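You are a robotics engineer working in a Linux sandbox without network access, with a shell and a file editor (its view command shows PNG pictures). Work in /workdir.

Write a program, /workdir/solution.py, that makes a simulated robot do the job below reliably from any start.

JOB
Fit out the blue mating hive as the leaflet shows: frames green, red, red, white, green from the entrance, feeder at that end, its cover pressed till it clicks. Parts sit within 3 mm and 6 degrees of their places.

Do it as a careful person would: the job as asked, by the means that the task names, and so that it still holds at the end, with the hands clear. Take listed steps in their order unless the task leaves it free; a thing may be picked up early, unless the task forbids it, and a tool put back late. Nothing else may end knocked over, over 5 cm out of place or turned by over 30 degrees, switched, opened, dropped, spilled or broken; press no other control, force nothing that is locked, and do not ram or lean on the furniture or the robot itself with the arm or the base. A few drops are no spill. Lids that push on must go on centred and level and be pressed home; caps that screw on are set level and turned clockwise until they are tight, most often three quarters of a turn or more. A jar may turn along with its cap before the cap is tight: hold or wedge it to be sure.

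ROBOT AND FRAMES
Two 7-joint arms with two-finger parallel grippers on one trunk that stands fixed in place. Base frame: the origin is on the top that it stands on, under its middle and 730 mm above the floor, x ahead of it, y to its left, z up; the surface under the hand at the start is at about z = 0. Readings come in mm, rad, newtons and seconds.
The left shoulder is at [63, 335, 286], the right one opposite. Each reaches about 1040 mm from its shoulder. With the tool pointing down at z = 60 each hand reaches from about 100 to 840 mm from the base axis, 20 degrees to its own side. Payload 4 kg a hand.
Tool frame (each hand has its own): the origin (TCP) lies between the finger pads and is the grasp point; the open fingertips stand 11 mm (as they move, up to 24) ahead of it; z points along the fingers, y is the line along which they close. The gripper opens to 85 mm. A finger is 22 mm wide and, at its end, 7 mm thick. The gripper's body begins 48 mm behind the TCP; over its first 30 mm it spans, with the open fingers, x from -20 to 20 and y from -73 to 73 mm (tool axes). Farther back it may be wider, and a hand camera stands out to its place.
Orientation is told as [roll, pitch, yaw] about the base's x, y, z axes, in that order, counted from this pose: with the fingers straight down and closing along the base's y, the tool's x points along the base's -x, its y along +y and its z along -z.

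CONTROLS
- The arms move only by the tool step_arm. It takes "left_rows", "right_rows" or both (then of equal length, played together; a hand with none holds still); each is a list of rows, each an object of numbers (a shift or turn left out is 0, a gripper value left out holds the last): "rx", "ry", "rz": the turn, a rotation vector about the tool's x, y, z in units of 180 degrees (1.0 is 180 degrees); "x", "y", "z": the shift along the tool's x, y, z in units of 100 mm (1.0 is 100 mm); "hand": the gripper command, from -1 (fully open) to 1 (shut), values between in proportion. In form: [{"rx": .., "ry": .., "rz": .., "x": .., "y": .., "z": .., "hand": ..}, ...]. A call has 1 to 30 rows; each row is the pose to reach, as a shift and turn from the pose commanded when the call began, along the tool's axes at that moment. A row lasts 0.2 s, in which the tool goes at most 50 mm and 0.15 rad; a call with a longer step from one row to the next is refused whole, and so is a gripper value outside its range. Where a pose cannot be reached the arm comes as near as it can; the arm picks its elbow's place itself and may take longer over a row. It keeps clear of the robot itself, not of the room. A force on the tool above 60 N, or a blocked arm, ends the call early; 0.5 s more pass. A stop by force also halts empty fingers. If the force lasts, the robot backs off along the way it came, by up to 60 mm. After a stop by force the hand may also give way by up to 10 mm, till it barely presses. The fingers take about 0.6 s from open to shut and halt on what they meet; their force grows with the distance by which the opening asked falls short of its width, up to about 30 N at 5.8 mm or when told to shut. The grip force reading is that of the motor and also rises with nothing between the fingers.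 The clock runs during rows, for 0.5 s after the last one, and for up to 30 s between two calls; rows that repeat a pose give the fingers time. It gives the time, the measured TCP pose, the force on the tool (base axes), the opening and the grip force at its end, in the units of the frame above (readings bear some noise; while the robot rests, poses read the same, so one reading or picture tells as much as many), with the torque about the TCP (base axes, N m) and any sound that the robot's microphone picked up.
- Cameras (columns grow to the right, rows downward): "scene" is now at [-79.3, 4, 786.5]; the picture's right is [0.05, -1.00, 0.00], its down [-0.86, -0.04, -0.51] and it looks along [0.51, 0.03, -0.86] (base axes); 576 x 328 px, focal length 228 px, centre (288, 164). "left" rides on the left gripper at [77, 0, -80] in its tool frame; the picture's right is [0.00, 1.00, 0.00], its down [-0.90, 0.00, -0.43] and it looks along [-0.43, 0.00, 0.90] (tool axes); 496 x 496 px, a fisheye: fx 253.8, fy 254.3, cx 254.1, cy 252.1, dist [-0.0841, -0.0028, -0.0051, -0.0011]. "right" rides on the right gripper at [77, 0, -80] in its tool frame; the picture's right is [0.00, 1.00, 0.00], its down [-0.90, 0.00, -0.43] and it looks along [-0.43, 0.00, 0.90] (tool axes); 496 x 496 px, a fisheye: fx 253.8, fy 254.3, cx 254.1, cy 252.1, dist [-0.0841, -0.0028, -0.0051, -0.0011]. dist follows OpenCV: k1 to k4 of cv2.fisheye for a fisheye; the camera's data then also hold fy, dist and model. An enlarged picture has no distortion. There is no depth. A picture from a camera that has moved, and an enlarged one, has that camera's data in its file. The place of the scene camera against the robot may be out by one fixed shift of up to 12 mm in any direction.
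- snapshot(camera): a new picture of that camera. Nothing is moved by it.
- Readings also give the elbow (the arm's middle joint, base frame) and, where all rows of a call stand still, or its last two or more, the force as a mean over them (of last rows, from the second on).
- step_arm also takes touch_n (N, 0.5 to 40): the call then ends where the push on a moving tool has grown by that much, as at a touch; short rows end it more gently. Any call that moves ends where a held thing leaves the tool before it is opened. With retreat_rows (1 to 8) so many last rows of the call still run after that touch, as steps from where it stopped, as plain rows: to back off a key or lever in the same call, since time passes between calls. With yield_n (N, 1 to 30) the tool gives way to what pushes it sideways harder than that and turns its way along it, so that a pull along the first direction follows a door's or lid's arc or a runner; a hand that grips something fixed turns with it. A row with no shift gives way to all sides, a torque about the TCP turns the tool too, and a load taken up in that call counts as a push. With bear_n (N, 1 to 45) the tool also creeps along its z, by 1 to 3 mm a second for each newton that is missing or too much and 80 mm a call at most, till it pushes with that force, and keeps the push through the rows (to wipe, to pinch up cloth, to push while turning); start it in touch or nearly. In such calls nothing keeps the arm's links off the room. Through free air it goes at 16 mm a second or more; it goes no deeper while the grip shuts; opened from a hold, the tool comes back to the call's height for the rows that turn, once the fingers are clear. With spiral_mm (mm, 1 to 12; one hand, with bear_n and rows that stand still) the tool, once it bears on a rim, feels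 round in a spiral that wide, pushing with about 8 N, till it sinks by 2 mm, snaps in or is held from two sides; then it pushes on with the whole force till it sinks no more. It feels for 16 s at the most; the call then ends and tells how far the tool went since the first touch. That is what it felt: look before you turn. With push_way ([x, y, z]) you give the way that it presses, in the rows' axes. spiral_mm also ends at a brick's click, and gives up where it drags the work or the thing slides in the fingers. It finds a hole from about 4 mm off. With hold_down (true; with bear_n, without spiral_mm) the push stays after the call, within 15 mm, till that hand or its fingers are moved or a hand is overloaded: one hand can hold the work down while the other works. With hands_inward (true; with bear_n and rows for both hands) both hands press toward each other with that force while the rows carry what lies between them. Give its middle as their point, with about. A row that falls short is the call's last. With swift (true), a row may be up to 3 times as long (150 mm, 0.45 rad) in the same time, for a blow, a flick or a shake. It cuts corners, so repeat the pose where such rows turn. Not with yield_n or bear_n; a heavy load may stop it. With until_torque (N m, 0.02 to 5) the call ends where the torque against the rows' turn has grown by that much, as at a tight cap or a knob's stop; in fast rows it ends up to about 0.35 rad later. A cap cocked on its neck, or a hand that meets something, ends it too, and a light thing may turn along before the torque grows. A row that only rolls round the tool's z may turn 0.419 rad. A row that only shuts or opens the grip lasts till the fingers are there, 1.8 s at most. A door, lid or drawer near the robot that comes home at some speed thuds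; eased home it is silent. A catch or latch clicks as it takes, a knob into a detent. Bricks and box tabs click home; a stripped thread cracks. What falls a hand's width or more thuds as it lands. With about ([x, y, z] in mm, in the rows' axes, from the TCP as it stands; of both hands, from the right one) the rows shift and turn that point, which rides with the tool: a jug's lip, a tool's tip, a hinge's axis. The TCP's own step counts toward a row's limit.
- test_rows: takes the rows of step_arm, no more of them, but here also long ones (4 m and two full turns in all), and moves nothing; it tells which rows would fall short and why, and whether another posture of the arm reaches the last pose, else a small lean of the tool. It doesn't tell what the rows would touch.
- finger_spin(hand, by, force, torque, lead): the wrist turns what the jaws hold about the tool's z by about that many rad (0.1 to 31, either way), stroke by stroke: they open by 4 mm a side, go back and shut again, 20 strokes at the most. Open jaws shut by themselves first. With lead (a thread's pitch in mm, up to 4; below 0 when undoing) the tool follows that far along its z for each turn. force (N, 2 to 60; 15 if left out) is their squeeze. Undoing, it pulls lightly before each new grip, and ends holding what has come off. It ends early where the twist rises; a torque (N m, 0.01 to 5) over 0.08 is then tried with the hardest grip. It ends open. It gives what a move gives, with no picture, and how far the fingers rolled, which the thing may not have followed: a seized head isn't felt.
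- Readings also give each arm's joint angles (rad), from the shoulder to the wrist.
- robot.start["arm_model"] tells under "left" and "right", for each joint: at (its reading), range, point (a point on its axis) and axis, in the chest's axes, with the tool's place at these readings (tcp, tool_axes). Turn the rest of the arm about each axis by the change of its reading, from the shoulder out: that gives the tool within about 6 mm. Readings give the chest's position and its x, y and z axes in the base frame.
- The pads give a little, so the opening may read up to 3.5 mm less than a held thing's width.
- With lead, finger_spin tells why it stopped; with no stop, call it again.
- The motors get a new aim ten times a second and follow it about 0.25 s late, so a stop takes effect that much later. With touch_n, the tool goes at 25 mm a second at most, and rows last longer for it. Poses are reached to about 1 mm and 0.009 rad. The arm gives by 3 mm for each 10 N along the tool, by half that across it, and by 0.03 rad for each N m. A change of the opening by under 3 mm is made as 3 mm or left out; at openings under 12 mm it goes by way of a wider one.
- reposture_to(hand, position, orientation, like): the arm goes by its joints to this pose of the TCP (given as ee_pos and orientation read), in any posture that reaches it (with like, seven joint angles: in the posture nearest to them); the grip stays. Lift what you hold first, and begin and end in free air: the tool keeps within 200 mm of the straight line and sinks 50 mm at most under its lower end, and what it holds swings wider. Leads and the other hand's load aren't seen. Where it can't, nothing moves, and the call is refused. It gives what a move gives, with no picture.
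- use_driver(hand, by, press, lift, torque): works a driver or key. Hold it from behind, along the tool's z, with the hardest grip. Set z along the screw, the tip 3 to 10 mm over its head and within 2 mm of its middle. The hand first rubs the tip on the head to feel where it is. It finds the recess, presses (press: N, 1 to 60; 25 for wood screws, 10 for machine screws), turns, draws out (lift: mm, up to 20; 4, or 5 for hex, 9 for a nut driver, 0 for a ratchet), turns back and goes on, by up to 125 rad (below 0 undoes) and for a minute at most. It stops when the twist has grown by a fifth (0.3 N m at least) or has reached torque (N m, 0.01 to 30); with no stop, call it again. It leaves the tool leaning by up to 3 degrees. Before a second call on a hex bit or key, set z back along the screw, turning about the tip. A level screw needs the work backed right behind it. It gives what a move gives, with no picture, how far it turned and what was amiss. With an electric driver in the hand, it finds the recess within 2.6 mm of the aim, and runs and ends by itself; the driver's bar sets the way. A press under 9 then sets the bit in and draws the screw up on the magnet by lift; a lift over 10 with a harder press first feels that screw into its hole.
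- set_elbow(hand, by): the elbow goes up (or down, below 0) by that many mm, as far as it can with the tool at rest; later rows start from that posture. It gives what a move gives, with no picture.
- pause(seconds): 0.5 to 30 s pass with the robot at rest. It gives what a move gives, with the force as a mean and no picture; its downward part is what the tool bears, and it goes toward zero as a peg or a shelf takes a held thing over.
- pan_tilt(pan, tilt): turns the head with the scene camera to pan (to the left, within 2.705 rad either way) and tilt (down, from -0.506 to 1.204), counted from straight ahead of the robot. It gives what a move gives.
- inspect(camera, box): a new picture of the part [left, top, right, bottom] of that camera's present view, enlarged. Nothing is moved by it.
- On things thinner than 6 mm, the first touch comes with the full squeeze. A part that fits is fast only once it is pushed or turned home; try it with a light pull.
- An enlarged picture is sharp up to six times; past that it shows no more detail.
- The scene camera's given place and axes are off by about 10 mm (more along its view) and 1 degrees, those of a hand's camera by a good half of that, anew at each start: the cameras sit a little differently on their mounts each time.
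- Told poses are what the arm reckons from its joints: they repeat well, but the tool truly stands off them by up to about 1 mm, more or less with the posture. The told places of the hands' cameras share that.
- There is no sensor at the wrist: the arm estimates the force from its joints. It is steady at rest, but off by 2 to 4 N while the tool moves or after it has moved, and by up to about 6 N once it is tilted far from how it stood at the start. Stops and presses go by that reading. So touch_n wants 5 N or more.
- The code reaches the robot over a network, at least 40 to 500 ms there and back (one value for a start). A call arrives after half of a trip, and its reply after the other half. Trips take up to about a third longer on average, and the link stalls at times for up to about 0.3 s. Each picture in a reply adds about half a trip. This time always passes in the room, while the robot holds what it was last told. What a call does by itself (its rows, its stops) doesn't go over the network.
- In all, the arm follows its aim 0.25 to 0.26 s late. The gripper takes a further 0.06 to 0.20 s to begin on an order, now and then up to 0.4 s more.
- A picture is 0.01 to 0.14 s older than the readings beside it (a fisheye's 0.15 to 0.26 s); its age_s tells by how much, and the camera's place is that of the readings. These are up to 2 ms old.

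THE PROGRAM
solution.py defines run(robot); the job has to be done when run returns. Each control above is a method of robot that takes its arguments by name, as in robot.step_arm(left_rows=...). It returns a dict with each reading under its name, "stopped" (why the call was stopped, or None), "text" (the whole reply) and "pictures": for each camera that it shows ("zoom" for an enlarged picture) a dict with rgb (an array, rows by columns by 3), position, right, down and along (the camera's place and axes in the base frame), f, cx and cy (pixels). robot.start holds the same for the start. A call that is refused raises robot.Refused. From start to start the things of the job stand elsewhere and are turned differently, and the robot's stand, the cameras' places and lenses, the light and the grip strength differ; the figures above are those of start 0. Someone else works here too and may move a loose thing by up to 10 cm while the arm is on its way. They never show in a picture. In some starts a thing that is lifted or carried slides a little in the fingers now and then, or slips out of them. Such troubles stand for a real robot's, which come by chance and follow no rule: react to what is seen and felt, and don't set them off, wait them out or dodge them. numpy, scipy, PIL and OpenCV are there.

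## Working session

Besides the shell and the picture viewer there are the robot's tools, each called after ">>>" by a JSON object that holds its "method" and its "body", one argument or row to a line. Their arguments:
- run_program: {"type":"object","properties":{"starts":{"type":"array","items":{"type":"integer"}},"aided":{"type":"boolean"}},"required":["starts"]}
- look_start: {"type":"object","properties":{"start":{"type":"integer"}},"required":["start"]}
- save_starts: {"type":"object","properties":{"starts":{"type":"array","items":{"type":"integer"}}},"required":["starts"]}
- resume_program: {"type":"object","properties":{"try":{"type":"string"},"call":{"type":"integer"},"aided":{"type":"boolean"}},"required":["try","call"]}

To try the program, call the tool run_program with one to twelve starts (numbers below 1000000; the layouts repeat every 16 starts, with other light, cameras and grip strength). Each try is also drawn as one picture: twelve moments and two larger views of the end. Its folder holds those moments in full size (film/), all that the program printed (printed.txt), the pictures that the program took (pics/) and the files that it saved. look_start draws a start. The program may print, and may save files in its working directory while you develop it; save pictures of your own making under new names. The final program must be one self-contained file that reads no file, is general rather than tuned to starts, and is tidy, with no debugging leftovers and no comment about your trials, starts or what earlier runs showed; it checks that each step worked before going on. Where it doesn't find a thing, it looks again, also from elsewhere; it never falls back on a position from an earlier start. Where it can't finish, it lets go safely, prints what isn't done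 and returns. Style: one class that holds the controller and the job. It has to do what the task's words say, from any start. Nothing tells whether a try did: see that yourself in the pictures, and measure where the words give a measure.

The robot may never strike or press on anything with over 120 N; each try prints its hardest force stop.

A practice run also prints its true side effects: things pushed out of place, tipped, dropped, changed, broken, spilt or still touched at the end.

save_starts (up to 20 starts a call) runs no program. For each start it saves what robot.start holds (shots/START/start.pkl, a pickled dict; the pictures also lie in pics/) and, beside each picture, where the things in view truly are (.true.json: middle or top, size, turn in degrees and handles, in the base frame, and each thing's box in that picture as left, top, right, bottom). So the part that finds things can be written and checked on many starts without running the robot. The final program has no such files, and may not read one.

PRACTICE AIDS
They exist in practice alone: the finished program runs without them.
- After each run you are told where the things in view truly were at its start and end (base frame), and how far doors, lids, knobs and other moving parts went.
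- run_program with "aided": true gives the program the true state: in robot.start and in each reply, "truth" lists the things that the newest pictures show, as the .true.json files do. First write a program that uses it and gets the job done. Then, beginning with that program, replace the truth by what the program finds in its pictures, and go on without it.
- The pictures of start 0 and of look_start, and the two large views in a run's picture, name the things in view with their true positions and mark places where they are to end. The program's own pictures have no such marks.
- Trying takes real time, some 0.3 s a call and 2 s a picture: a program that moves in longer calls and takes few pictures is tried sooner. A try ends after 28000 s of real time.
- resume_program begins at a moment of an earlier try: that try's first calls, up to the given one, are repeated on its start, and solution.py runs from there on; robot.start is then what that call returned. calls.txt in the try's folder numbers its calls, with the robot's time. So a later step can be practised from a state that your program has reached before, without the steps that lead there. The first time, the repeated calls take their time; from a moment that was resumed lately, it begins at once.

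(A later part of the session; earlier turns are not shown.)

```bash
cd /workdir && cat src/b_sight.py
```

```text
# Pictures

MOUNT_SLANT = 25.5
MOUNT = shift(77, 0, -80) @ turn(y=-MOUNT_SLANT) @ turn(z=90)
CELL, VOXEL = 1.5, 2.5


def camera_pose(shot):
    axes = np.stack([shot["right"], shot["down"], shot["along"]], 1)
    pose = shift(*shot["position"])
    pose[:3, :3] = Rotation.from_matrix(axes).as_matrix()
    return pose


def project(picture, camera, points):
    local = apply(inverse(camera), points)
    depth = np.maximum(local[..., 2:], 1.0)
    return local[..., :2] / depth * picture.f + picture.centre, depth[..., 0]


def sample(image, pixels, border=cv2.BORDER_REPLICATE):
    return cv2.remap(image, (pixels - 0.5).astype(np.float32), None, cv2.INTER_CUBIC, borderMode=border)


def likeness(rgb, colour):
    """How much each pixel looks like a colour, from 0 to 1, whatever its shade."""
    logs, wanted = np.log(rgb.astype(np.float32) + 8), np.log(np.float32(colour) + 8)
    hue, wanted_hue = logs[..., ::2] - logs[..., 1:2], wanted[::2] - wanted[1]
    result = np.exp(-(length(hue - wanted_hue) / (0.3 + 0.25 * length(wanted_hue))) ** 2)
    if min(colour) > 200:
        result *= np.minimum(np.exp(3 * (logs[..., 1] - np.percentile(logs[..., 1], 99))), 1)
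    return result.astype(np.float32)


def stencil(top, yaw):
    """Weights that compare a top face with a band around it."""
    band = np.clip(min(top.size) / 3, 5, 8)
    count = int((length(np.array(top.size)) / 2 + band) / CELL) + 1
    x, y = np.meshgrid(*[CELL * np.arange(-count, count + 1)] * 2)
    corner = abs(apply(turn(z=-yaw), np.dstack([x, y, 0 * x]))[..., :2]) - np.divide(top.size, 2) + top.corner
    distance = length(np.maximum(corner, 0)) + np.minimum(corner.max(-1), 0) - top.corner
    inside, around = (distance < 0) & (distance > -top.wall), (distance > 1) & (distance < band)
    return (inside / inside.sum() - around / around.sum()).astype(np.float32)


def spot(picture, camera, top, floor, count=4):
    """Where a top face stands out best in a picture, as (score, pose of its thing), best first."""
    offsets = np.arange(-picture.radius * 1.3, picture.radius * 1.3, CELL)
    x, y = np.meshgrid(offsets, offsets)
    grid = np.dstack([x + picture.point[0], y + picture.point[1], 0 * x + floor + top.centre[2]])
    plan = sample(likeness(picture.rgb, top.colour), project(picture, camera, grid)[0], cv2.BORDER_CONSTANT)
    yaws = [0] if top.corner else np.arange(0, 180, 5 if max(top.size) > 50 else 15)
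    scores = np.array([cv2.filter2D(plan, -1, stencil(top, yaw), borderType=cv2.BORDER_CONSTANT)
                       for yaw in yaws])
    best, found = scores.max(0), []
    for _ in range(count):
        cell = np.unravel_index(best.argmax(), best.shape)
        yaw = yaws[scores[:, cell[0], cell[1]].argmax()]
        found.append((best[cell], shift(*grid[cell]) @ turn(z=yaw)))
        best[length(grid - grid[cell]) < 28] = -1
    return [(score, pose) for score, pose in found if score > 0.05]


def colour_field(pictures, colour, corner, size):
    """How much each voxel of a box stands out from those around it by a colour, in all the pictures."""
    grid = corner + VOXEL * np.moveaxis(np.indices(np.rint(np.divide(size, VOXEL)).astype(int)), 0, -1)
    looks = []
    for picture in pictures:
        pixels = project(picture, picture.pose @ picture.mount.pose, grid.reshape(len(grid), -1, 3))[0]
        looks.append(sample(likeness(picture.rgb, colour), pixels, cv2.BORDER_CONSTANT).reshape(grid.shape[:3]))
    agreed = sum(one * other for one, other in combinations(looks, 2))
    return gaussian_filter(agreed, 0.8) - gaussian_filter(agreed, 4)


def attitudes(pictures, kind, point, solids, count=60):
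    """Unlike poses near a point, turned any way, in which a part best fills what has its colour."""
    corner = np.array([point[0] - 180, point[1] - 180, -5])
    field = colour_field(pictures, kind.mark.colour, corner, (360, 360, 260))
    voxels = np.argwhere(field > 0.01)
    field[tuple(voxels[inside(solids, corner + VOXEL * voxels, 6)].T)] = 0
    random = np.random.default_rng(0)
    edges = kind.shape.edges
    edges = edges[(edges[:, 14:] == edges[edges[:, 2].argmax(), 14:]).all(1)]
    edges = edges[random.permutation(len(edges))[:60]]
    probes = edges[:, :3] + unit(edges[:, 6:9] + edges[:, 9:12]) * (edges[:, 12:13] - 1.5)
    centre = probes.mean(0)
    probes -= centre

    def scores(turns, places):
        points = probes @ turns.as_matrix().transpose(0, 2, 1) + places[:, None]
        return map_coordinates(field, ((points - corner) / VOXEL).T, order=1).mean(0)

    odds = field[tuple(voxels.T)].astype(float) ** 4
    if not odds.any():
        return []
    turns = Rotation.from_quat(random.normal(size=(8000, 4)))
    places = corner + VOXEL * random.choice(voxels, len(turns), p=odds / odds.sum())
    places -= turns.apply(random.choice(probes, len(turns)))
    best = scores(turns, places)
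    for stride in np.geomspace(10, 0.7, 60):
        nudges = stride * random.normal(size=(2, len(turns), 3)) * random.random((len(turns), 1))
        new_turns = Rotation.from_rotvec(nudges[0] / length(probes).max()) * turns
        better = scores(new_turns, places + nudges[1])
        gains = (better > best)[:, None]
        best = np.maximum(best, better)
        keep = np.argsort(-best)[:max(int(0.93 * len(best)), 800)]
        turns = Rotation.from_quat(np.where(gains, new_turns.as_quat(), turns.as_quat())[keep])
        places, best = (places + gains * nudges[1])[keep], best[keep]
    poses, axes = [], slice(2 if kind.twins == ROUND else 1, 3)
    for rotation, at in zip(turns.as_matrix(), places):
        pose = shift(*at - rotation @ centre)
        pose[:3, :3] = rotation
        if len(poses) < count and all(length(apply(other, centre) - at) > 10
                                      or length((other - pose)[:3, axes].T).max() > 0.2 for other in poses):
            poses.append(pose)
    return poses


def edge_offsets(picture, pixels, normals, colours, roam, reach):
    """How many pixels along its normal each point lies off the edge in the picture (nan for none).
    All points together may lie up to roam pixels off, and each one up to reach pixels more."""
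    span = int(roam + reach + 4)
    steps = np.arange(-2 * span, 2 * span + 1) / 2
    line = pixels[:, None] + steps[:, None] * normals[:, None]
    tangents = (normals[:, ::-1] * (-1, 1))[:, None]
    profile = sum(sample(picture.tone, line + aside * tangents) for aside in (-1.5, 0, 1.5)) / 3
    slope = length(np.roll(profile, -1, 1) - np.roll(profile, 1, 1))
    before, after = np.roll(slope, 1, 1), np.roll(slope, -1, 1)
    keyed = (2 * np.log(np.maximum(profile, 1)) * colours[:, None]).sum(2)
    contrast = np.roll(keyed, 4, 1) - np.roll(keyed, -4, 1)
    merit = np.minimum(slope, 1.2) * ((slope >= before) & (slope > after) & (slope > picture.grain))
    merit *= np.where(colours.any(1)[:, None], np.clip((contrast - 0.06) / 0.15, 0, 1), 1)
    merit[:, abs(steps) > span - 3] = 0
    expected = np.zeros((len(pixels), 1))
    if roam:
        shifts = np.dstack(np.meshgrid(*[np.linspace(-roam, roam, 41)] * 2)).reshape(-1, 2)
        shifts = shifts[length(shifts) <= roam]
        wide = cv2.blur(cv2.dilate(merit.astype(np.float32), np.ones((1, 5 + 2 * int(roam / 20)))), (7, 1))
        votes = np.take_along_axis(wide, np.rint(2 * (normals @ shifts.T + span)).astype(int), 1).sum(0)
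        expected = normals @ shifts[[(votes * (1 - 0.1 * length(shifts) / roam)).argmax()]].T
    miss = abs(steps - expected) / reach
    score = merit * np.exp(-miss ** 2) * (miss <= 1)
    pick = np.arange(len(score)), score.argmax(1)
    curve = np.minimum(before - 2 * slope + after, -1e-6)[pick]
    return np.where(score[pick] > 0.02, steps[pick[1]] + (before - after)[pick] / curve / 4, np.nan)


# Bodies: things with a pose, which may be told in the frame of a parent. A fit moves a body about
# its pivot, along and round the pivot's axes, by about its freedom in each.

TUMBLED, UPRIGHT = (20, 20, 20, 20, 20, 20), (30, 30, 5, 0.05, 0.05, 15)
STANDING, SEATED = (30, 30, 0.5, 0.03, 0.03, 10), (0.3, 0.3, 0.1, 0.05, 0.05, 0.2)
ARM_ERROR, MOUNT_ERROR = (0.4, 0.4, 0.4, 0.08, 0.08, 0.08), (6, 6, 6, 0.7, 0.7, 0.7)


def body(kind, pose, freedom, parent=None, sunk=-1):
    freedom = (*freedom[:5], 0.01 if kind.twins == ROUND else freedom[5])
    return Record(part=kind, pose=pose, freedom=freedom, parent=parent, pivot=shift(*kind.mark.centre),
                  sunk=sunk, support=0.0, evidence=0)


def world(thing):
    return thing.pose if thing.parent is None else thing.parent.pose @ thing.pose


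def middle(thing):
    return apply(world(thing), thing.part.mark.centre)


def solids_of(things):
    return [(thing.part.shape, world(thing)) for thing in things]


def visible_edges(picture, camera, thing, solids):
    """A body's edge points that a picture shows: places, pixels, normals in the picture, depths,
    colours, and the normals of the planes through the camera and the edges."""
    pose, eye = world(thing), place(camera)
    points, directions, normals, colours = outline(thing.part.shape, apply(inverse(pose), eye))
    shows = points[:, 2] > thing.sunk
    points, directions, normals = apply(pose, points), directions @ pose[:3, :3].T, normals @ pose[:3, :3].T
    pixels, depths = project(picture, camera, points)
    shows &= (pixels > 6).all(1) & (pixels < np.array(picture.rgb.shape[1::-1]) - 6).all(1)
    for form, at in solids:
        back = inverse(at)
        shows[shows] = ~hidden(form, apply(back, (points + 0.15 * normals)[shows]), apply(back, eye))
    planes = np.cross(directions, points - eye)
    planes *= np.where((planes * normals).sum(1) < 0, -1, 1)[:, None]
    across = planes @ camera[:3, :2]
    planes /= length(across)[:, None] + 1e-12
    return [values[shows] for values in (points, pixels, unit(across), depths, colours, planes)]


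def lever(pivot, points, planes):
    """How far points move along the planes' normals for each mm and degree of a step at the pivot."""
    axes = pivot[:3, :3]
    return np.hstack([planes @ axes, np.radians(np.cross(points - place(pivot), planes) @ axes)])


def fit(pictures, groups, screens=(), roam=10.0, mounts=()):
    """Moves bodies till their edges lie on those in the pictures, and notes the share that do as
    their support. Each group is first sought as a whole, up to roam mm off. Screens are solids that
    hide things. The camera mounts that are named are fitted too."""
    things = [thing for group in groups for thing in group]
    slacks = [Record(pose=np.eye(4), pivot=np.eye(4), freedom=ARM_ERROR) for _ in pictures]
    unknowns = things + slacks + list(mounts)
    slots = {id(unknown): slice(6 * i, 6 * i + 6) for i, unknown in enumerate(unknowns)}
    stiffness = np.concatenate([unknown.freedom for unknown in unknowns]).astype(float) ** -2
    moved = np.zeros(len(stiffness))
    for share, reach in ((1, 8), (0.4, 6), (0, 4), (0, 3), (0, 2), (0, 2)):
        equations, tally = [np.zeros((0, len(moved) + 2))], {id(thing): np.zeros(2) for thing in things}
        for picture, slack in zip(pictures, slacks):
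            camera = picture.pose @ picture.mount.pose @ slack.pose
            solids = picture.grippers + solids_of(things) + list(screens)
            for group in groups:
                seen = [visible_edges(picture, camera, thing, solids) for thing in group]
                owners = np.repeat(np.arange(len(group)), [len(edges[0]) for edges in seen])
                if not len(owners):
                    continue
                points, pixels, normals, depths, colours, planes = map(np.concatenate, zip(*seen))
                scale = picture.f / depths
                offsets = edge_offsets(picture, pixels, normals, colours,
                                       min(share * roam * np.median(scale), 90), reach)
                rows = np.zeros((len(points), len(moved)))
                for index, thing in enumerate(group):
                    own = owners == index
                    tally[id(thing)] += (abs(offsets[own]) < 0.9 + 0.2 * scale[own]).sum(), own.sum()
                    for mover in (thing, thing.parent):
                        if id(mover) in slots:
                            rows[own, slots[id(mover)]] = lever(world(mover) @ mover.pivot, points[own], planes[own])
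                for mover in (slack, picture.mount):
                    if id(mover) in slots:
                        rows[:, slots[id(mover)]] = -lever(camera, points, planes)
                noise = np.hypot(0.3, 0.15 * scale) * np.sqrt(np.bincount(owners)[owners] / 12 + 1)
                equations.append(np.c_[rows * scale[:, None], offsets, noise][np.isfinite(offsets)])
        equations = np.vstack(equations)
        rows, offsets, noise = equations[:, :-2], equations[:, -2], equations[:, -1]
        weights = noise ** -2
        for softness in np.geomspace(4 * reach, 0.25 * reach, 10):
            step = np.linalg.solve(rows.T @ (rows * weights[:, None]) + np.diag(stiffness),
                                   rows.T @ (weights * offsets) - stiffness * moved)
            weights = noise ** -2 / (1 + ((offsets - rows @ step) / softness) ** 2)
        moved += step
        for unknown in unknowns:
            unknown.pose = unknown.pose @ unknown.pivot @ twist(step[slots[id(unknown)]]) @ inverse(unknown.pivot)
    for thing in things:
        hits, shown = tally[id(thing)]
        thing.support, thing.evidence = hits / max(shown, 20), 2 * hits - shown
```

```bash
cd /workdir && sed -n 1,420p src/c_robot.py
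```

```text
# The robot

HANDS = ("left", "right")
DOWN = turn(y=180)
OPEN = 85.0
PINCH_DEPTH = 6.0
HOVER = 42.0
FREE_HEIGHT = 310.0
EYE_HEIGHT = 420.0
BRISK, STEADY, GENTLE, CREEP = 200.0, 110.0, 25.0, 12.0
TOUCH = 7.0
SAG = 12.0
STEEPEST = 50.0
SURE, FOUND, TRACKED = 0.78, 0.68, 0.5
ATTEMPTS = 5


def step_row(step):
    return dict(zip(("x", "y", "z", "rx", "ry", "rz"), map(float, np.r_[step[:3] / 100, step[3:] / 180])))


def view_pose(point, heading, slant, distance):
    """The tool's pose at which its camera looks at a point, slanted from straight down."""
    facing = shift(*point) @ turn(z=heading) @ turn(y=-slant) @ DOWN @ turn(z=90)
    return facing @ shift(z=-distance) @ inverse(MOUNT)


def misfit(kind, pose, goal):
    """How far, seen from above, any edge of a part lies from where it should."""
    points = kind.shape.edges[:, :3]
    return length((apply(pose, points) - apply(goal, points))[:, :2]).max()


def nearest_twin(kind, goal, pose):
    """Of the poses that look the same as the goal, the one nearest to the given pose."""
    yaw = between(goal, pose)[5]
    if kind.twins != ROUND:
        yaw = min(kind.twins, key=lambda twin: length(between(goal @ turn(z=twin), pose)[3:]))
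    return goal @ turn(z=yaw)


def slant(tool):
    """How far the fingers point from straight down."""
    return np.degrees(np.arccos(np.clip(-tool[2, 2], -1, 1)))


def holds_for(kind, grip):
    """All the tool's poses in a part's frame that make a pinch, each with how awkward it is."""
    depth = shift(z=PINCH_DEPTH - finger_lead(grip.width))
    for lean, twin, flip in product(grip.leans, kind.twins, (0, 180)):
        hold = turn(z=twin) @ grip.at @ turn(y=lean) @ turn(z=flip) @ DOWN @ depth
        yield abs(lean) * (grip is kind.pinches[0]), hold


def meetings(first, second, side):
    """Poses of a part in front of the robot at which the first hold comes from that side (1 is the
    left) and the second from the other, both from as high as they can."""
    one, other = -first[:3, 2], -second[:3, 2]
    across = unit(one - other) * side
    upward = unit(one + other + 0.01 * np.cross(across, first[:3, 1]))
    facing = np.eye(4)
    facing[:3, :3] = np.cross(across, upward), across, upward
    for pitch, yaw, ahead in product((0, -25, 25), (0, 20, -20), (430, 520)):
        yield shift(ahead, 0, FREE_HEIGHT + 30) @ turn(z=yaw) @ turn(y=pitch) @ facing @ shift(*-place(second))


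class HiveFitter:
    """Controls the two arms and does the job with them."""

    def __init__(self, robot):
        self.robot = robot
        self.state = dict(robot.start)
        self.aims = {hand: self.tool(hand) for hand in HANDS}
        self.mounts = {camera: Record(pose=np.eye(4) if camera == "scene" else MOUNT, pivot=np.eye(4),
                                      freedom=MOUNT_ERROR) for camera in HANDS + ("scene",)}
        self.overviews = []
        self.hive = None
        self.fitted, self.stock, self.holders = [], [], []
        self.last_held = None

    # Readings and motion

    def call(self, control, **arguments):
        holding = [hand for hand in HANDS if self.opening(hand) > 5 and self.state[hand + "_grasp_force"] > 5]
        reply = getattr(self.robot, control)(**arguments)
        self.state.update(reply)
        for hand in holding:
            self.last_held = self.tool(hand)
        return reply

    @staticmethod
    def other(hand):
        return HANDS[hand == "left"]

    def opening(self, hand):
        return self.state[hand + "_grip_width"]

    def tool(self, hand):
        pose = shift(*self.state[hand + "_ee_pos"])
        pose[:3, :3] = Rotation.from_euler("xyz", self.state[hand + "_orientation"]).as_matrix()
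        return pose @ DOWN

    def holds(self, hand, grip):
        return abs(self.opening(hand) - grip.width) < 4.5 and self.state[hand + "_grasp_force"] > 5

    def move(self, hand, *goals, speed=STEADY, **options):
        """Goes through the goals on straight lines. Tells if it got to the last one."""
        poses = [self.aims[hand]]
        for goal in goals:
            start, way = poses[-1], between(poses[-1], goal)
            count = int(max(length(way[:3]) / (0.2 * speed), length(way[3:]) / 7)) + 1
            poses += [start @ twist(way * (row + 1) / count) for row in range(count)]
        for first in range(1, len(poses), 30):
            start, batch = self.aims[hand], poses[first:first + 30]
            rows = [step_row(between(start, pose)) for pose in batch]
            stopped = self.call("step_arm", **{hand + "_rows": rows}, **options)["stopped"]
            miss = between(self.tool(hand), batch[-1])
            if stopped or length(miss[:3]) > (8 if "touch_n" in options else 3) or length(miss[3:]) > 3:
                self.aims[hand] = self.tool(hand)
                return False
            self.aims[hand] = batch[-1] @ twist(miss * (0 if "touch_n" in options else -0.3))
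        return True

    def feel(self, hand, goal, speed=GENTLE):
        """Goes straight to a pose, or till it touches something. Tells how far it stays from it."""
        left = length(place(goal) - place(self.aims[hand]))
        for _ in range(3):
            self.move(hand, goal, speed=speed, touch_n=TOUCH)
            before, left = left, length(place(goal) - place(self.tool(hand)))
            if left < 12 or before - left < 2:
                break
        return left

    def lower(self, hand, depth, speed=GENTLE):
        return self.feel(hand, shift(z=-depth) @ self.aims[hand], speed)

    def rise(self, hand, height, speed=STEADY):
        return self.move(hand, shift(z=height) @ self.aims[hand], speed=speed)

    def grip(self, hand, opening):
        if abs(self.opening(hand) - opening) > 1:
            if self.call("step_arm", **{hand + "_rows": [{"hand": 1 - 2 * opening / OPEN}]})["stopped"]:
                self.aims[hand] = self.tool(hand)

    def press(self, hand, force, seconds=0.2, **options):
        """Bears straight down on what lies under the hand. Tells if something clicked."""
        way = [float(value) for value in -self.aims[hand][2, :3]]
        reply = self.call("step_arm", **{hand + "_rows": [{}] * round(seconds / 0.2)}, bear_n=force,
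                          push_way=way, **options)
        self.aims[hand] = self.tool(hand)
        heard = " ".join(line for line in reply["text"].splitlines() if line.startswith("heard"))
        return "snap" in heard or "click" in heard

    def travel(self, hand, goal):
        """Takes a hand through free air to a pose, in the arm's natural posture."""
        way = between(self.aims[hand], goal)
        if length(way[:3]) < 20 and length(way[3:]) < 5:
            return
        if self.aims[hand][2, 3] < FREE_HEIGHT - 45:
            self.move(hand, self.stage(hand, self.aims[hand]), speed=BRISK)
        joints = self.joints_for(hand, goal)
        try:
            reply = self.call("reposture_to", hand=hand, position=place(goal).tolist(),
                              orientation=Rotation.from_matrix((goal @ DOWN)[:3, :3]).as_euler("xyz").tolist(),
                              **({} if joints is None else {"like": joints.tolist()}))
            self.aims[hand] = self.tool(hand) if reply["stopped"] else goal
        except self.robot.Refused:
            self.move(hand, goal, speed=BRISK)

    def park(self, hand):
        outward = np.sign(self.shoulder(hand)[1])
        self.travel(hand, shift(*self.shoulder(hand) + (330, 60 * outward, 120)) @ turn(z=180) @ DOWN)

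    # Kinematics

    def shoulder(self, hand):
        return np.add(self.state["arm_model"][hand]["point"][1], self.state["chest position"])

    def forward(self, hand, joints):
        """The tool's pose at these joint angles, with a point on each joint's axis and the axes."""
        model = self.state["arm_model"][hand]
        points, axes = np.array(model["point"]), unit(np.array(model["axis"]))
        pose, tool = shift(*self.state["chest position"]), shift(*model["tcp"])
        tool[:3, :3] = np.transpose(model["tool_axes"])
        for joint, rotation in enumerate(Rotation.from_rotvec(axes * (joints - model["at"])[:, None]).as_matrix()):
            link = shift(*points[joint] - rotation @ points[joint])
            link[:3, :3] = rotation
            points[joint], axes[joint] = apply(pose, points[joint]), pose[:3, :3] @ axes[joint]
            pose = pose @ link
        return pose @ tool, points, axes

    def joints_for(self, hand, goal, start=None):
        """Joint angles with the elbow up that reach a pose with room to spare, or None.
        With start, they are those that the arm comes to from there."""
        joints = start
        if start is None:
            model = self.state["arm_model"][hand]
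            azimuth = np.radians(bearing(apply(goal, -310 * Z) - self.shoulder(hand)))
            joints = np.array([azimuth * np.sign(model["axis"][0][2]), 0.5, 0, 1.3, 0, 1.3, 0])
        for _ in range(25):
            tool, points, axes = self.forward(hand, joints)
            spin = Rotation.from_matrix(goal[:3, :3] @ tool[:3, :3].T).as_rotvec()
            error = np.r_[(place(goal) - place(tool)) / 300, spin]
            if length(error) < 0.003:
                break
            slopes = np.hstack([np.cross(axes, place(tool) - points) / 300, axes]).T * (1, 1, 0, 1, 1, 1, 1)
            step = slopes.T @ np.linalg.solve(slopes @ slopes.T + 1e-3 * np.eye(6), error)
            joints = joints + step / max(1, abs(step).max() / 0.5)
        else:
            return None
        if start is None:
            joints = (joints + np.pi) % (2 * np.pi) - np.pi
        low, high = np.transpose(self.state["arm_model"][hand]["range"])
        return joints if (joints > low + 0.2).all() and (joints < high - 0.15).all() else None

    def hand_for(self, point):
        """The hand of the nearer arm, unless that would have to fold up too tightly."""
        reaches = {hand: length((point - self.shoulder(hand))[:2]) for hand in HANDS}
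        return min(HANDS, key=lambda hand: (reaches[hand] < 280, reaches[hand]))

    def first_reachable(self, hand, goals):
        return next((goal for goal in goals if self.joints_for(hand, goal) is not None), None)

    def follow(self, hand, poses, joints=None):
        """The joint angles after the arm has gone through the poses in one sweep, or None."""
        for pose in poses:
            joints = self.joints_for(hand, pose, joints)
            if joints is None:
                break
        return joints

    def stage(self, hand, tool):
        """A pose in free air over one of the tool, nearer to the shoulder if it is out of reach."""
        high = shift(z=max(FREE_HEIGHT - tool[2, 3], 0)) @ tool
        inward = unit((self.shoulder(hand) - place(tool)) * (1, 1, 0))
        nearer = self.first_reachable(hand, (shift(*pull * inward) @ high for pull in (0, 40, 80, 120)))
        return high if nearer is None else nearer

    # Seeing

    def picture(self, camera, point, radius):
        """An enlarged picture of what lies within a radius of a point."""
        lens, mount = self.robot.start["pictures"][camera], self.mounts[camera]
        eye = camera_pose(lens) if camera == "scene" else self.tool(camera) @ mount.pose
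        local = apply(inverse(eye), point)
        size, centre = np.array(lens["rgb"].shape[1::-1]), np.array([lens["cx"], lens["cy"]])
        if camera == "scene":
            aim = centre + lens["f"] * local[:2] / max(local[2], 1)
            half = lens["f"] * radius / length(local) * np.sqrt(size / size[::-1])
            low, high = np.zeros(2), size
        else:
            aim = centre + lens["f"] * unit(local[:2]) * np.arctan2(length(local[:2]), local[2])
            half = lens["f"] * np.clip(np.arctan2(radius, length(local)), 0.17, 0.6)
            low, high = centre - 0.66 * lens["f"], centre + 0.66 * lens["f"]
        aim = np.clip(aim, low + half, high - half)
        box = np.r_[aim - half, aim + half].astype(int).tolist()
        shot = self.robot.inspect(camera=camera, box=box)["pictures"]["zoom"]
        pose = camera_pose(shot)
        if camera != "scene":
            pose = pose @ inverse(MOUNT)
            pose[:3, 3] = self.state[camera + "_ee_pos"]
        tone = cv2.GaussianBlur(np.sqrt(shot["rgb"].astype(np.float32) + 10), (0, 0), 0.6)
        return Record(rgb=shot["rgb"], tone=tone, grain=max(0.15, 3 * np.median(length(np.diff(tone, axis=0)))),
                      f=shot["f"], centre=np.array([shot["cx"], shot["cy"]]), pose=pose, mount=mount,
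                      point=point, radius=radius,
                      grippers=[(gripper_shape(self.opening(hand), 1.5), self.tool(hand)) for hand in HANDS])

    def survey(self):
        """Takes new pictures of the whole workplace from the head, with the arms out of the way."""
        for hand in HANDS:
            self.park(hand)
        self.overviews = [self.picture("scene", np.array([x, y, 50.0]), 220)
                          for x in (290, 660) for y in (-330, 0, 330)]

    def views(self, hand, point, radius, wishes, height=EYE_HEIGHT):
        """Pictures of a point with a hand's camera, each from as near as the arm gets to a wished
        direction: so far round from the shoulder's side, and so far from straight above."""
        def direction(aside, slant):
            return (turn(z=aside) @ turn(y=slant))[:3, 2]

        facing = bearing(self.shoulder(hand) - point)
        options, pictures = list(product(range(-150, 181, 30), (10, 22, 34))), []
        self.grip(hand, OPEN)
        for wish in wishes:
            for option in sorted(options, key=lambda option: length(direction(*option) - direction(*wish))):
                aside, slant = option
                view = view_pose(point, facing + aside, slant, (height - point[2]) / np.cos(np.radians(slant)))
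                if self.joints_for(hand, view) is not None:
                    self.travel(hand, view)
                    pictures.append(self.picture(hand, point, radius))
                    options = [other for other in options if length(direction(*other) - direction(*option)) > 0.25]
                    break
        return pictures

    def floor(self):
        return BOARD_THICKNESS if self.hive is None else self.hive.pose[2, 3]

    def assembly(self):
        return [] if self.hive is None else [self.hive] + self.fitted

    def scenery(self):
        """All that is known to stand about, but for the part being worked on, as shapes with poses."""
        return solids_of(self.assembly() + self.stock) + self.holders

    def matches(self, picture, kind, levels=()):
        """The places in a picture that look most like a thing standing upright, as bodies, best first."""
        camera, found = picture.pose @ picture.mount.pose, []
        for level in (self.floor() + kind.rest, *levels):
            for score, pose in spot(picture, camera, kind.mark, level):
                for flip in (0, 180) if kind.twins == (0,) else (0,):
                    facing = self.hive.pose[:, 0] if kind.twins == ROUND else pose[:, 0]
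                    guess = shift(*place(pose)) @ turn(z=bearing(facing) + flip)
                    thing = body(kind, guess @ shift(*np.negative(kind.mark.centre)), UPRIGHT, sunk=kind.sunk)
                    for roam in (8, 3):
                        fit([picture], [[thing]], solids_of(self.assembly()), roam=roam)
                    thing.merit = score * (thing.evidence + 60)
                    found.append(thing)
        return sorted(filter(self.is_new, found), key=lambda thing: -thing.merit)

    def is_new(self, thing):
        return not any(other.part is thing.part and length(middle(other) - middle(thing)) < 15
                       for other in self.fitted + self.stock)

    def hints(self, kind, expected):
        """Places at which to look for a thing, the likeliest first."""
        if expected is not None:
            yield expected
        for again in (False, True):
            if again:
                self.survey()
            matches = [thing for picture in self.overviews for thing in self.matches(picture, kind)]
            points = []
            for thing in sorted(matches, key=lambda thing: -thing.merit):
                if all(length(middle(thing) - other) > 80 for other in points):
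                    points.append(middle(thing))
            yield from points[:4]
        for x, y in ((450, 0), (450, -270), (450, 270), (220, 200), (220, -200), (700, -270), (700, 0), (700, 270)):
            yield np.array([x, y, self.floor() + kind.mark.centre[2]])

    def sightings(self, kind, expected=None, fallen=False):
        """Looks at one place after another. Yields the hand, its pictures and what may be the thing."""
        tried = []
        for point in self.hints(kind, expected):
            if any(length((point - other)[:2]) < 80 for other in tried):
                continue
            tried.append(point)
            hand = self.hand_for(point)
            self.make_way(hand, point)
            if fallen:
                pictures = self.views(hand, np.r_[point[:2], 70], 190, ((0, 22), (120, 22), (-120, 22)))
            else:
                pictures = self.views(hand, point, kind.focus / 2 + 110, ((0, 10),))
            if not pictures:
                continue
            hinted = point[2] - kind.mark.centre[2]
            levels = [hinted] if abs(hinted - self.floor() - kind.rest) > 15 else []
            things = self.matches(pictures[0], kind, (0, 24) if kind is HIVE else levels)
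            if fallen and len(pictures) > 1:
                things += [body(kind, pose, TUMBLED) for pose in [thing.pose for thing in things]
                           + attitudes(pictures, kind, point, self.scenery())]
                for thing, roam in product(things, (8, 3)):
                    fit(pictures, [[thing]], self.scenery(), roam=roam)
                things = sorted(filter(self.is_new, things), key=lambda thing: -thing.evidence)
            things = [thing for thing in things if thing.support > TRACKED]
            if things:
                yield hand, pictures, things

    def find(self, kind, expected, fallen):
        """Finds a part, and makes sure of it from another side. Returns it with the pictures."""
        for fallen in (False, True)[fallen:]:
            for hand, pictures, things in self.sightings(kind, expected, fallen):
                point = middle(things[0])
                wishes = ((60, 34), (180, 34), (-60, 34)) if fallen else ((90, 22),)
                pictures += self.views(hand, point, kind.focus, wishes)
                things = [thing for thing in things if length(middle(thing) - point) < 50][:20]
                for thing in things:
                    fit(pictures, [[thing]], self.scenery(), roam=5)
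                thing = max(things, key=lambda thing: thing.evidence)
                if thing.support > FOUND:
                    return thing, pictures
        raise RuntimeError(f"the {kind.name} was not found")

    def align(self, pictures, pose, freedom):
        """Fits the hive, and the mount of the one camera that took the pictures, from several guesses."""
        mount, trials = pictures[0].mount, []
        usual = mount.pose
        for depth, flip in product(range(-24, 25, 8), (0, 180)):
            hive, mount.pose = body(HIVE, pose @ turn(z=flip), freedom), usual @ shift(z=depth)
            for roam in (30, 12, 4):
                fit(pictures, [[hive]], roam=roam, mounts=[mount])
            trials.append((hive, mount.pose))
        hive, mount.pose = max(trials, key=lambda trial: trial[0].evidence)
        return hive

    def calibrate(self):
        """Finds the hive and, from several views of it, how the cameras sit on their mounts."""
        mounts = [self.mounts[hand] for hand in HANDS]
        for first, _, (hive, *_) in self.sightings(HIVE):
            hive.pose[2, 3] = BOARD_THICKNESS
            pictures, freedom = [], (30, 30, 15, 0.02, 0.02, 10)
            for hand in (first, self.other(first)):
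                self.park(self.other(hand))
                point = apply(hive.pose, 110 * Z)
                own = (self.views(hand, point, HIVE.focus, ((-120, 22), (0, 34), (120, 22)), EYE_HEIGHT - 20)
                       + self.views(hand, point, HIVE.focus, ((60, 10), (-60, 10)), EYE_HEIGHT + 70))
                if own:
                    hive = self.align(own, hive.pose, freedom)
                    pictures += own
            for roam in (4, 0):
                fit(pictures, [[hive]], roam=roam, mounts=mounts)
            if hive.support > SURE:
                self.hive = body(HIVE, hive.pose, STANDING)
                self.align(self.overviews, hive.pose, SEATED)
                return
            for mount in mounts:
                mount.pose = MOUNT
        raise RuntimeError("the hive was not found")

    def take_stock(self):
```

```bash
cd /workdir && sed -n 420,800p src/c_robot.py
```

```text
    def take_stock(self):
        """Notes the parts that the head sees clearly, and their holders."""
        for kind, _, _ in STEPS:
            matches = [thing for picture in self.overviews for thing in self.matches(picture, kind)]
            thing = max(matches, key=lambda thing: thing.merit, default=None)
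            if thing is not None and thing.support > SURE:
                self.stock.append(thing)
                self.holders.append((kind.holder, thing.pose))

    def refind_hive(self, pictures):
        """Looks for the hive afresh in pictures that don't show it where it was."""
        best = body(HIVE, self.hive.pose, STANDING)
        for x, y, yaw in product(range(-100, 101, 50), range(-100, 101, 50), (0, 12, -12)):
            guess = body(HIVE, self.hive.pose @ shift(x, y) @ turn(z=yaw), STANDING)
            fit(pictures, [[guess]], roam=36)
            best = max(best, guess, key=lambda thing: thing.support)
        if best.support > TRACKED:
            self.hive.pose = best.pose

    def watch(self, hand, thing, focus):
        """Measures a part that is held or set down against the hive, with both hands' cameras."""
        point = (middle(thing) + focus) / 2
        radius = thing.part.focus + length(point - focus) / 2
        pictures = [self.picture(camera, point, radius) for camera in (hand, self.other(hand))]
        hive, expected = self.hive.pose, thing.pose
        fit(pictures, [self.assembly(), [thing]], roam=6)
        if self.hive.support < TRACKED:
            self.hive.pose = hive
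            self.refind_hive(pictures)
            thing.pose = expected
            fit(pictures, [self.assembly(), [thing]], roam=6)
        best = thing.support, thing.pose
        for lean in (0, 7, -7, 15, -15, 25, -25):
            if best[0] < SURE:
                thing.pose = expected @ thing.pivot @ turn(y=lean) @ inverse(thing.pivot)
                fit(pictures, [[thing]], solids_of(self.assembly()), roam=18)
                if thing.support > best[0] + 0.1:
                    best = thing.support, thing.pose
        thing.pose = best[1]
        fit(pictures, [self.assembly(), [thing]], roam=0)
        return thing.support > TRACKED and self.hive.support > TRACKED

    # Planning. A hold is the tool's pose in the frame of a part.

    def summit(self):
        """The height at which a part's foot passes over the hive and all that is on it."""
        return 25 + max(apply(world(thing), thing.part.shape.edges[:, :3])[:, 2].max() for thing in self.assembly())

    def grasps(self, hand, thing, grip):
        """The holds by which a hand can come at a part as it lies, the best first, with the arm's joints."""
        points = skin(hand_shape(grip.width + 2 * grip.room))
        obstacles = self.scenery() + solids_of([thing])
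        floor = min(self.floor(), apply(thing.pose, thing.part.shape.edges[:, :3])[:, 2].min()) - 1.5
        options = [(awkward + slant(thing.pose @ hold), hold) for awkward, hold in holds_for(thing.part, grip)
                   if slant(thing.pose @ hold) < STEEPEST]
        for _, hold in sorted(options, key=lambda option: round(option[0])):
            tool = thing.pose @ hold
            hover = tool @ shift(z=-HOVER)
            if apply(tool, points)[:, 2].min() > floor and not any(
                    inside(obstacles, apply(pose, points)).any() for pose in (tool, hover)):
                joints = self.follow(hand, (self.stage(hand, hover), hover, tool))
                if joints is not None:
                    yield hold, joints

    def seatings(self, kind, hold, goal, pose):
        """The twins of a goal, nearest to a pose first, at which the hand has room."""
        points = apply(hold, skin(hand_shape(kind.pinches[0].width)))
        for seated in sorted((goal @ turn(z=twin) for twin in kind.twins),
                             key=lambda seated: length(between(pose, seated)[3:])):
            if not inside(solids_of(self.assembly()), apply(shift(z=kind.short) @ seated, points)).any():
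                yield seated

    def low_way(self, thing, hold, seated, back):
        """The lowest level way for a part over what lies between it and its seat: its two ends.
        It rises to the first end with so many mm toward the seat."""
        kind = thing.part
        points = np.vstack([skin(kind.shape, 8), apply(hold, skin(hand_shape(kind.pinches[0].width), 15))])
        obstacles = self.scenery() + [(HIVE_BULK, self.hive.pose)]
        toward = unit((place(seated) - place(thing.pose)) * (1, 1, 0))
        for height in np.arange(seated[2, 3] + kind.near + 12, FREE_HEIGHT, 10):
            up = shift(*back * toward + Z * max(height - thing.pose[2, 3], 30)) @ thing.pose
            over = shift(z=height - seated[2, 3]) @ seated @ shift(y=kind.standoff)
            if not any(inside(obstacles, apply(shift(z=-SAG) @ blend(up, over, share), points), 4).any()
                       for share in np.linspace(1, 0, 25)):
                break
        return up, over

    def plan_carry(self, hand, thing, goal):
        """A way for one hand to take a part to its goal, or None."""
        grip = thing.part.pinches[0]
        for hold, joints in self.grasps(hand, thing, grip):
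            for seated in self.seatings(thing.part, hold, goal, thing.pose):
                if self.joints_for(hand, seated @ hold) is None:
                    continue
                for back in (0, 45, 90):
                    up, over = self.low_way(thing, hold, seated, back)
                    way = [up, blend(up, over, 1 / 3), blend(up, over, 2 / 3), over, seated]
                    if self.follow(hand, [pose @ hold for pose in way], joints) is not None:
                        return Record(hand=hand, grip=grip, hold=hold, up=up, over=over, relay=None)
        return None

    def plan_relay(self, hand, thing, goal):
        """A way for one hand to pick a fallen part up and hold it out, and for the other to take
        it over by its usual pinch and bring it to its goal, or None."""
        kind, other = thing.part, self.other(hand)
        usual, takeovers = kind.pinches[0], []
        for _, hold in sorted(holds_for(kind, usual), key=lambda option: option[0]):
            for seated in self.seatings(kind, hold, goal, goal):
                over = shift(z=self.summit() - seated[2, 3]) @ seated @ shift(y=kind.standoff)
                if self.follow(other, (self.stage(other, over @ hold), over @ hold, seated @ hold)) is not None:
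                    takeovers.append((hold, over))
                    break
        taking = hand_shape(usual.width + 2 * usual.room)
        up = shift(z=HOVER + kind.sunk + 20) @ thing.pose
        for grip in kind.pinches[1:]:
            giving = skin(hand_shape(grip.width + grip.room), 3)
            for (first, _), (second, over) in product(self.grasps(hand, thing, grip), takeovers):
                if inside([(taking, second)], apply(first, giving), 1).any():
                    continue
                for meeting in meetings(first, second, np.sign(self.shoulder(hand)[1])):
                    if (self.follow(hand, (meeting @ first, meeting @ first @ shift(z=-100))) is not None and
                            self.follow(other, (meeting @ second @ shift(z=-150), meeting @ second)) is not None):
                        relay = Record(hand=other, grip=usual, hold=second, meeting=meeting)
                        return Record(hand=hand, grip=grip, hold=first, up=up, over=over, relay=relay)
        return None

    def plan(self, thing, goal):
        nearer = self.hand_for(middle(thing))
        for planner, hand in product((self.plan_carry, self.plan_relay), (nearer, self.other(nearer))):
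            plan = planner(hand, thing, goal)
            if plan is not None:
                return plan
        raise RuntimeError(f"the {thing.part.name} lies where no hand can take it")

    # The job

    def side(self, hand):
        """The way along the hive's x, 1 or -1, to the side on which a hand works."""
        return np.sign((self.shoulder(hand) - self.shoulder(self.other(hand))) @ self.hive.pose[:3, 0])

    def post(self, hand):
        """Sends an idle hand to where it watches the hive from its own side."""
        point = apply(self.hive.pose, (0, 20, 130))
        view = self.first_reachable(hand, (
            view_pose(point, bearing(self.hive.pose[:, 1]) + self.side(hand) * angle, 52, 370)
            for angle in (125, 110, 90, 70, 50)))
        if view is None:
            self.park(hand)
        else:
            self.travel(hand, view)
        self.grip(hand, OPEN)

    def make_way(self, hand, point):
        """Keeps the other hand from where this one is going to work."""
        idle = self.other(hand)
        if self.hive is None or apply(inverse(self.hive.pose), point)[0] * self.side(idle) > 45:
            self.park(idle)
        else:
            self.post(idle)

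    def take(self, thing, plan, pictures, screens):
        """Comes at a part along the fingers, looks again from near, and grips it. Tells if it has it."""
        hand, grip, hold, kind, seen = plan.hand, plan.grip, plan.hold, thing.part, thing.pose
        self.grip(hand, grip.width + 2 * grip.room)
        if self.feel(hand, thing.pose @ hold @ shift(z=-HOVER)) > 4.5:
            return False
        close = self.picture(hand, middle(thing), 0.7 * kind.focus)
        fit([close], [[thing]], screens, roam=5)
        if thing.support < TRACKED or length(middle(thing) - apply(seen, kind.mark.centre)) > 6:
            thing.pose = seen
            return False
        fit(pictures + [close], [[thing]], screens, roam=3)
        self.move(hand, thing.pose @ hold @ shift(z=-24))
        if self.feel(hand, thing.pose @ hold) < 4.5:
            self.grip(hand, 0)
        if self.holds(hand, grip):
            thing.grip = inverse(self.tool(hand)) @ thing.pose
            return True
        self.grip(hand, grip.width + 2 * grip.room)
        self.move(hand, thing.pose @ hold @ shift(z=-HOVER))
        return False

    def hand_over(self, thing, plan):
        """Passes a part from the hand that picked it up to the other. Tells if that has it."""
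        giver, relay = plan.hand, plan.relay
        self.park(relay.hand)
        self.travel(giver, relay.meeting @ plan.hold)
        for _ in range(3):
            if not self.holds(giver, plan.grip):
                break
            thing.pose, thing.freedom, thing.sunk = self.tool(giver) @ thing.grip, TUMBLED, -1
            self.travel(relay.hand, thing.pose @ relay.hold @ shift(z=-150))
            pictures = [self.picture(hand, middle(thing), thing.part.focus) for hand in HANDS]
            for roam in (12, 4):
                fit(pictures, [[thing]], roam=roam)
            if thing.support > TRACKED and self.take(thing, relay, pictures, ()):
                self.grip(giver, plan.grip.width + plan.grip.room)
                self.move(giver, self.aims[giver] @ shift(z=-100), speed=STEADY / 2)
                self.park(giver)
                self.travel(relay.hand, self.stage(relay.hand, plan.over @ relay.hold))
                return True
            self.move(relay.hand, thing.pose @ relay.hold @ shift(z=-150))
        self.park(relay.hand)
        return False

    def measure_grip(self, hand, thing, goal):
        """Looks how a part sits in the hand, and where the hive is. Tells if both were seen."""
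        kind, tool = thing.part, self.tool(hand)
        thing.pose, thing.sunk = tool @ thing.grip, -1
        thing.pivot = inverse(thing.grip) @ shift(z=finger_lead(kind.pinches[0].width) - PINCH_DEPTH)
        thing.freedom = (6, 0.7, 6, min(kind.sway, 0.5), kind.sway, 0.5)
        seen = self.holds(hand, kind.pinches[0]) and self.watch(hand, thing, apply(goal, kind.mark.centre))
        if seen:
            thing.grip = inverse(tool) @ thing.pose
        return seen

    def aim_for(self, hand, thing, goal):
        """The tool's pose that brings a held part to a goal."""
        return nearest_twin(thing.part, goal, self.tool(hand) @ thing.grip) @ inverse(thing.grip)

    def line_up(self, hand, thing, taker, offset, play):
        """Brings a held part to a pose in its taker's frame, by sight. Tells if it is there."""
        for _ in range(4):
            if not self.measure_grip(hand, thing, world(taker) @ offset):
                return False
            aim = self.aim_for(hand, thing, world(taker) @ offset)
            correction = misfit(thing.part, self.aims[hand] @ thing.grip, aim @ thing.grip)
            self.rise(hand, max(place(aim @ thing.grip)[2] - place(thing.pose)[2] - 3, 0))
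            self.move(hand, aim, speed=2 * GENTLE)
            if correction < play:
                return True
        return False

    def insert(self, hand, thing, taker, seat, over):
        """Lowers a held part from a pose over its seat into it. Tells if it is there and may be let go."""
        kind = thing.part
        clear = shift(0, kind.standoff, over[2, 3] - (world(taker) @ seat)[2, 3]) @ seat
        near = shift(z=kind.near) @ seat

        def height(above=seat):
            return (inverse(world(taker) @ above) @ self.tool(hand) @ thing.grip)[2, 3]

        def aim(offset):
            return self.aim_for(hand, thing, world(taker) @ offset)

        def home():
            return -5 < height() < kind.short and self.holds(hand, kind.pinches[0])

        lined_up = False
        self.move(hand, over @ inverse(thing.grip))
        for _ in range(ATTEMPTS):
            if not self.holds(hand, kind.pinches[0]):
                return False
            if lined_up:
                self.rise(hand, -height(near), 2 * GENTLE)
            else:
                self.rise(hand, max(-height(clear), 0))
                self.move(hand, aim(clear))
                self.post(self.other(hand))
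                if not self.line_up(hand, thing, taker, clear, 4.0):
                    continue
                if self.lower(hand, height(near) - kind.standoff) > 3:
                    continue
                self.move(hand, aim(shift(z=kind.standoff) @ near), aim(near), speed=2 * GENTLE)
            lined_up = self.line_up(hand, thing, taker, near, 1.0)
            if not lined_up:
                continue
            self.lower(hand, height() + 5, CREEP)
            if not home() and self.measure_grip(hand, thing, world(taker) @ seat) and height() >= kind.short:
                self.press(hand, 10, spiral_mm=3)
                self.measure_grip(hand, thing, world(taker) @ seat)
            if home():
                return True
        return False

    def close_cover(self, hand):
        """Presses the cover that the hand holds on the feeder till it clicks."""
        clicked = any(self.press(hand, force, 3.0) for force in (30, 45, 45))
        self.press(hand, 4, 2.0)
        return clicked

    def let_go(self, hand, grip):
        self.move(hand, self.tool(hand))
        self.grip(hand, grip.width + grip.room)
        self.rise(hand, 25, STEADY / 2)
        self.rise(hand, 45)

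    def put_back(self, hand, thing, grip, origin):
        """Sets a held part down again where it came from."""
        depth = HOVER + thing.part.sunk + 10
        above = shift(z=depth) @ origin @ inverse(thing.grip)
        self.travel(hand, self.stage(hand, above))
        if self.feel(hand, above) < 4.5:
            self.lower(hand, depth + 3)
        self.let_go(hand, grip)

    def confirm(self, hand, thing, taker, seat):
        """Looks whether a part that was let go sits in its seat, and if so counts it to the hive."""
        kind = thing.part
        goal = inverse(self.hive.pose) @ nearest_twin(kind, world(taker) @ seat, thing.pose)
        sway = min(kind.sway, 1.0)
        rider = body(kind, goal, (4, 4, 6, sway, sway, 4), self.hive)
        self.grip(hand, OPEN)
        if not self.watch(hand, rider, middle(rider)):
            return False
        goal = nearest_twin(kind, inverse(self.hive.pose) @ world(taker) @ seat, rider.pose)
        half = shift(z=kind.mark.centre[2] / 2)
        error = between(goal @ half, rider.pose @ half)
        if length(error[:3]) > 2.8 or length(error[3:]) > 5:
            return False
        error = between(goal @ rider.pivot, rider.pose @ rider.pivot)
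        rider.pose, rider.freedom = goal @ shift(*error[:2]) @ turn(z=error[5]), SEATED
        self.fitted.append(rider)
        return True

    def bring(self, thing, plan, taker, seat):
        """Brings a part that was just gripped into its seat. Tells if it sits there. If it doesn't,
        the part has been put back or has fallen, and its pose tells about where."""
        kind, origin, holder = thing.part, thing.pose, plan
        try:
            self.rise(plan.hand, min(HOVER, plan.up[2, 3] - origin[2, 3]), STEADY / 2)
            self.move(plan.hand, plan.up @ inverse(thing.grip))
            if plan.relay is not None and self.hand_over(thing, plan):
                holder = plan.relay
            hand, grip = holder.hand, holder.grip
            if grip is kind.pinches[0] and self.insert(hand, thing, taker, seat, plan.over):
                clicked = kind is not COVER or self.close_cover(hand)
                thing.pose = self.tool(hand) @ thing.grip
                self.let_go(hand, grip)
                return clicked and self.confirm(hand, thing, taker, seat)
            thing.pose = self.last_held @ thing.grip
            return False
        finally:
            if self.holds(holder.hand, holder.grip):
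                thing.pose = origin if holder is plan else shift(*place(origin)) @ levelled(plan.over)
                self.put_back(holder.hand, thing, holder.grip, thing.pose)

    def fit_part(self, kind, taker, seat):
        """Does one step of the leaflet."""
        stored = next((thing for thing in self.stock if thing.part is kind), None)
        self.stock = [thing for thing in self.stock if thing is not stored]
        expected, fallen = stored and middle(stored), False
        for _ in range(ATTEMPTS):
            thing, pictures = self.find(kind, expected, fallen)
            if not fallen and thing.sunk > 0:
                self.holders.append((kind.holder, thing.pose))
            plan = self.plan(thing, world(taker) @ seat)
            self.make_way(plan.hand, middle(thing))
            self.travel(plan.hand, self.stage(plan.hand, thing.pose @ plan.hold @ shift(z=-HOVER)))
            if self.take(thing, plan, pictures, self.scenery()):
                if self.bring(thing, plan, taker, seat):
                    return
                fallen = True
            expected = middle(thing)
        raise RuntimeError(f"the {kind.name} would not go into its place")

    def work(self):
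        try:
            for hand in HANDS:
                self.rise(hand, max(EYE_HEIGHT - self.aims[hand][2, 3], 0), BRISK)
            self.survey()
            self.calibrate()
            self.take_stock()
            for kind, taker, seat in STEPS:
                self.fit_part(kind, next(thing for thing in self.assembly() if thing.part is taker), seat)
            print("The hive is fitted out.")
        except (RuntimeError, self.robot.Refused) as trouble:
            missing = ", ".join(kind.name for kind, _, _ in STEPS[len(self.fitted):])
            print(f"Stopped, as {trouble}. Not fitted: {missing}.")
        for hand in HANDS:
            self.park(hand)


def run(robot):
    HiveFitter(robot).work()
```

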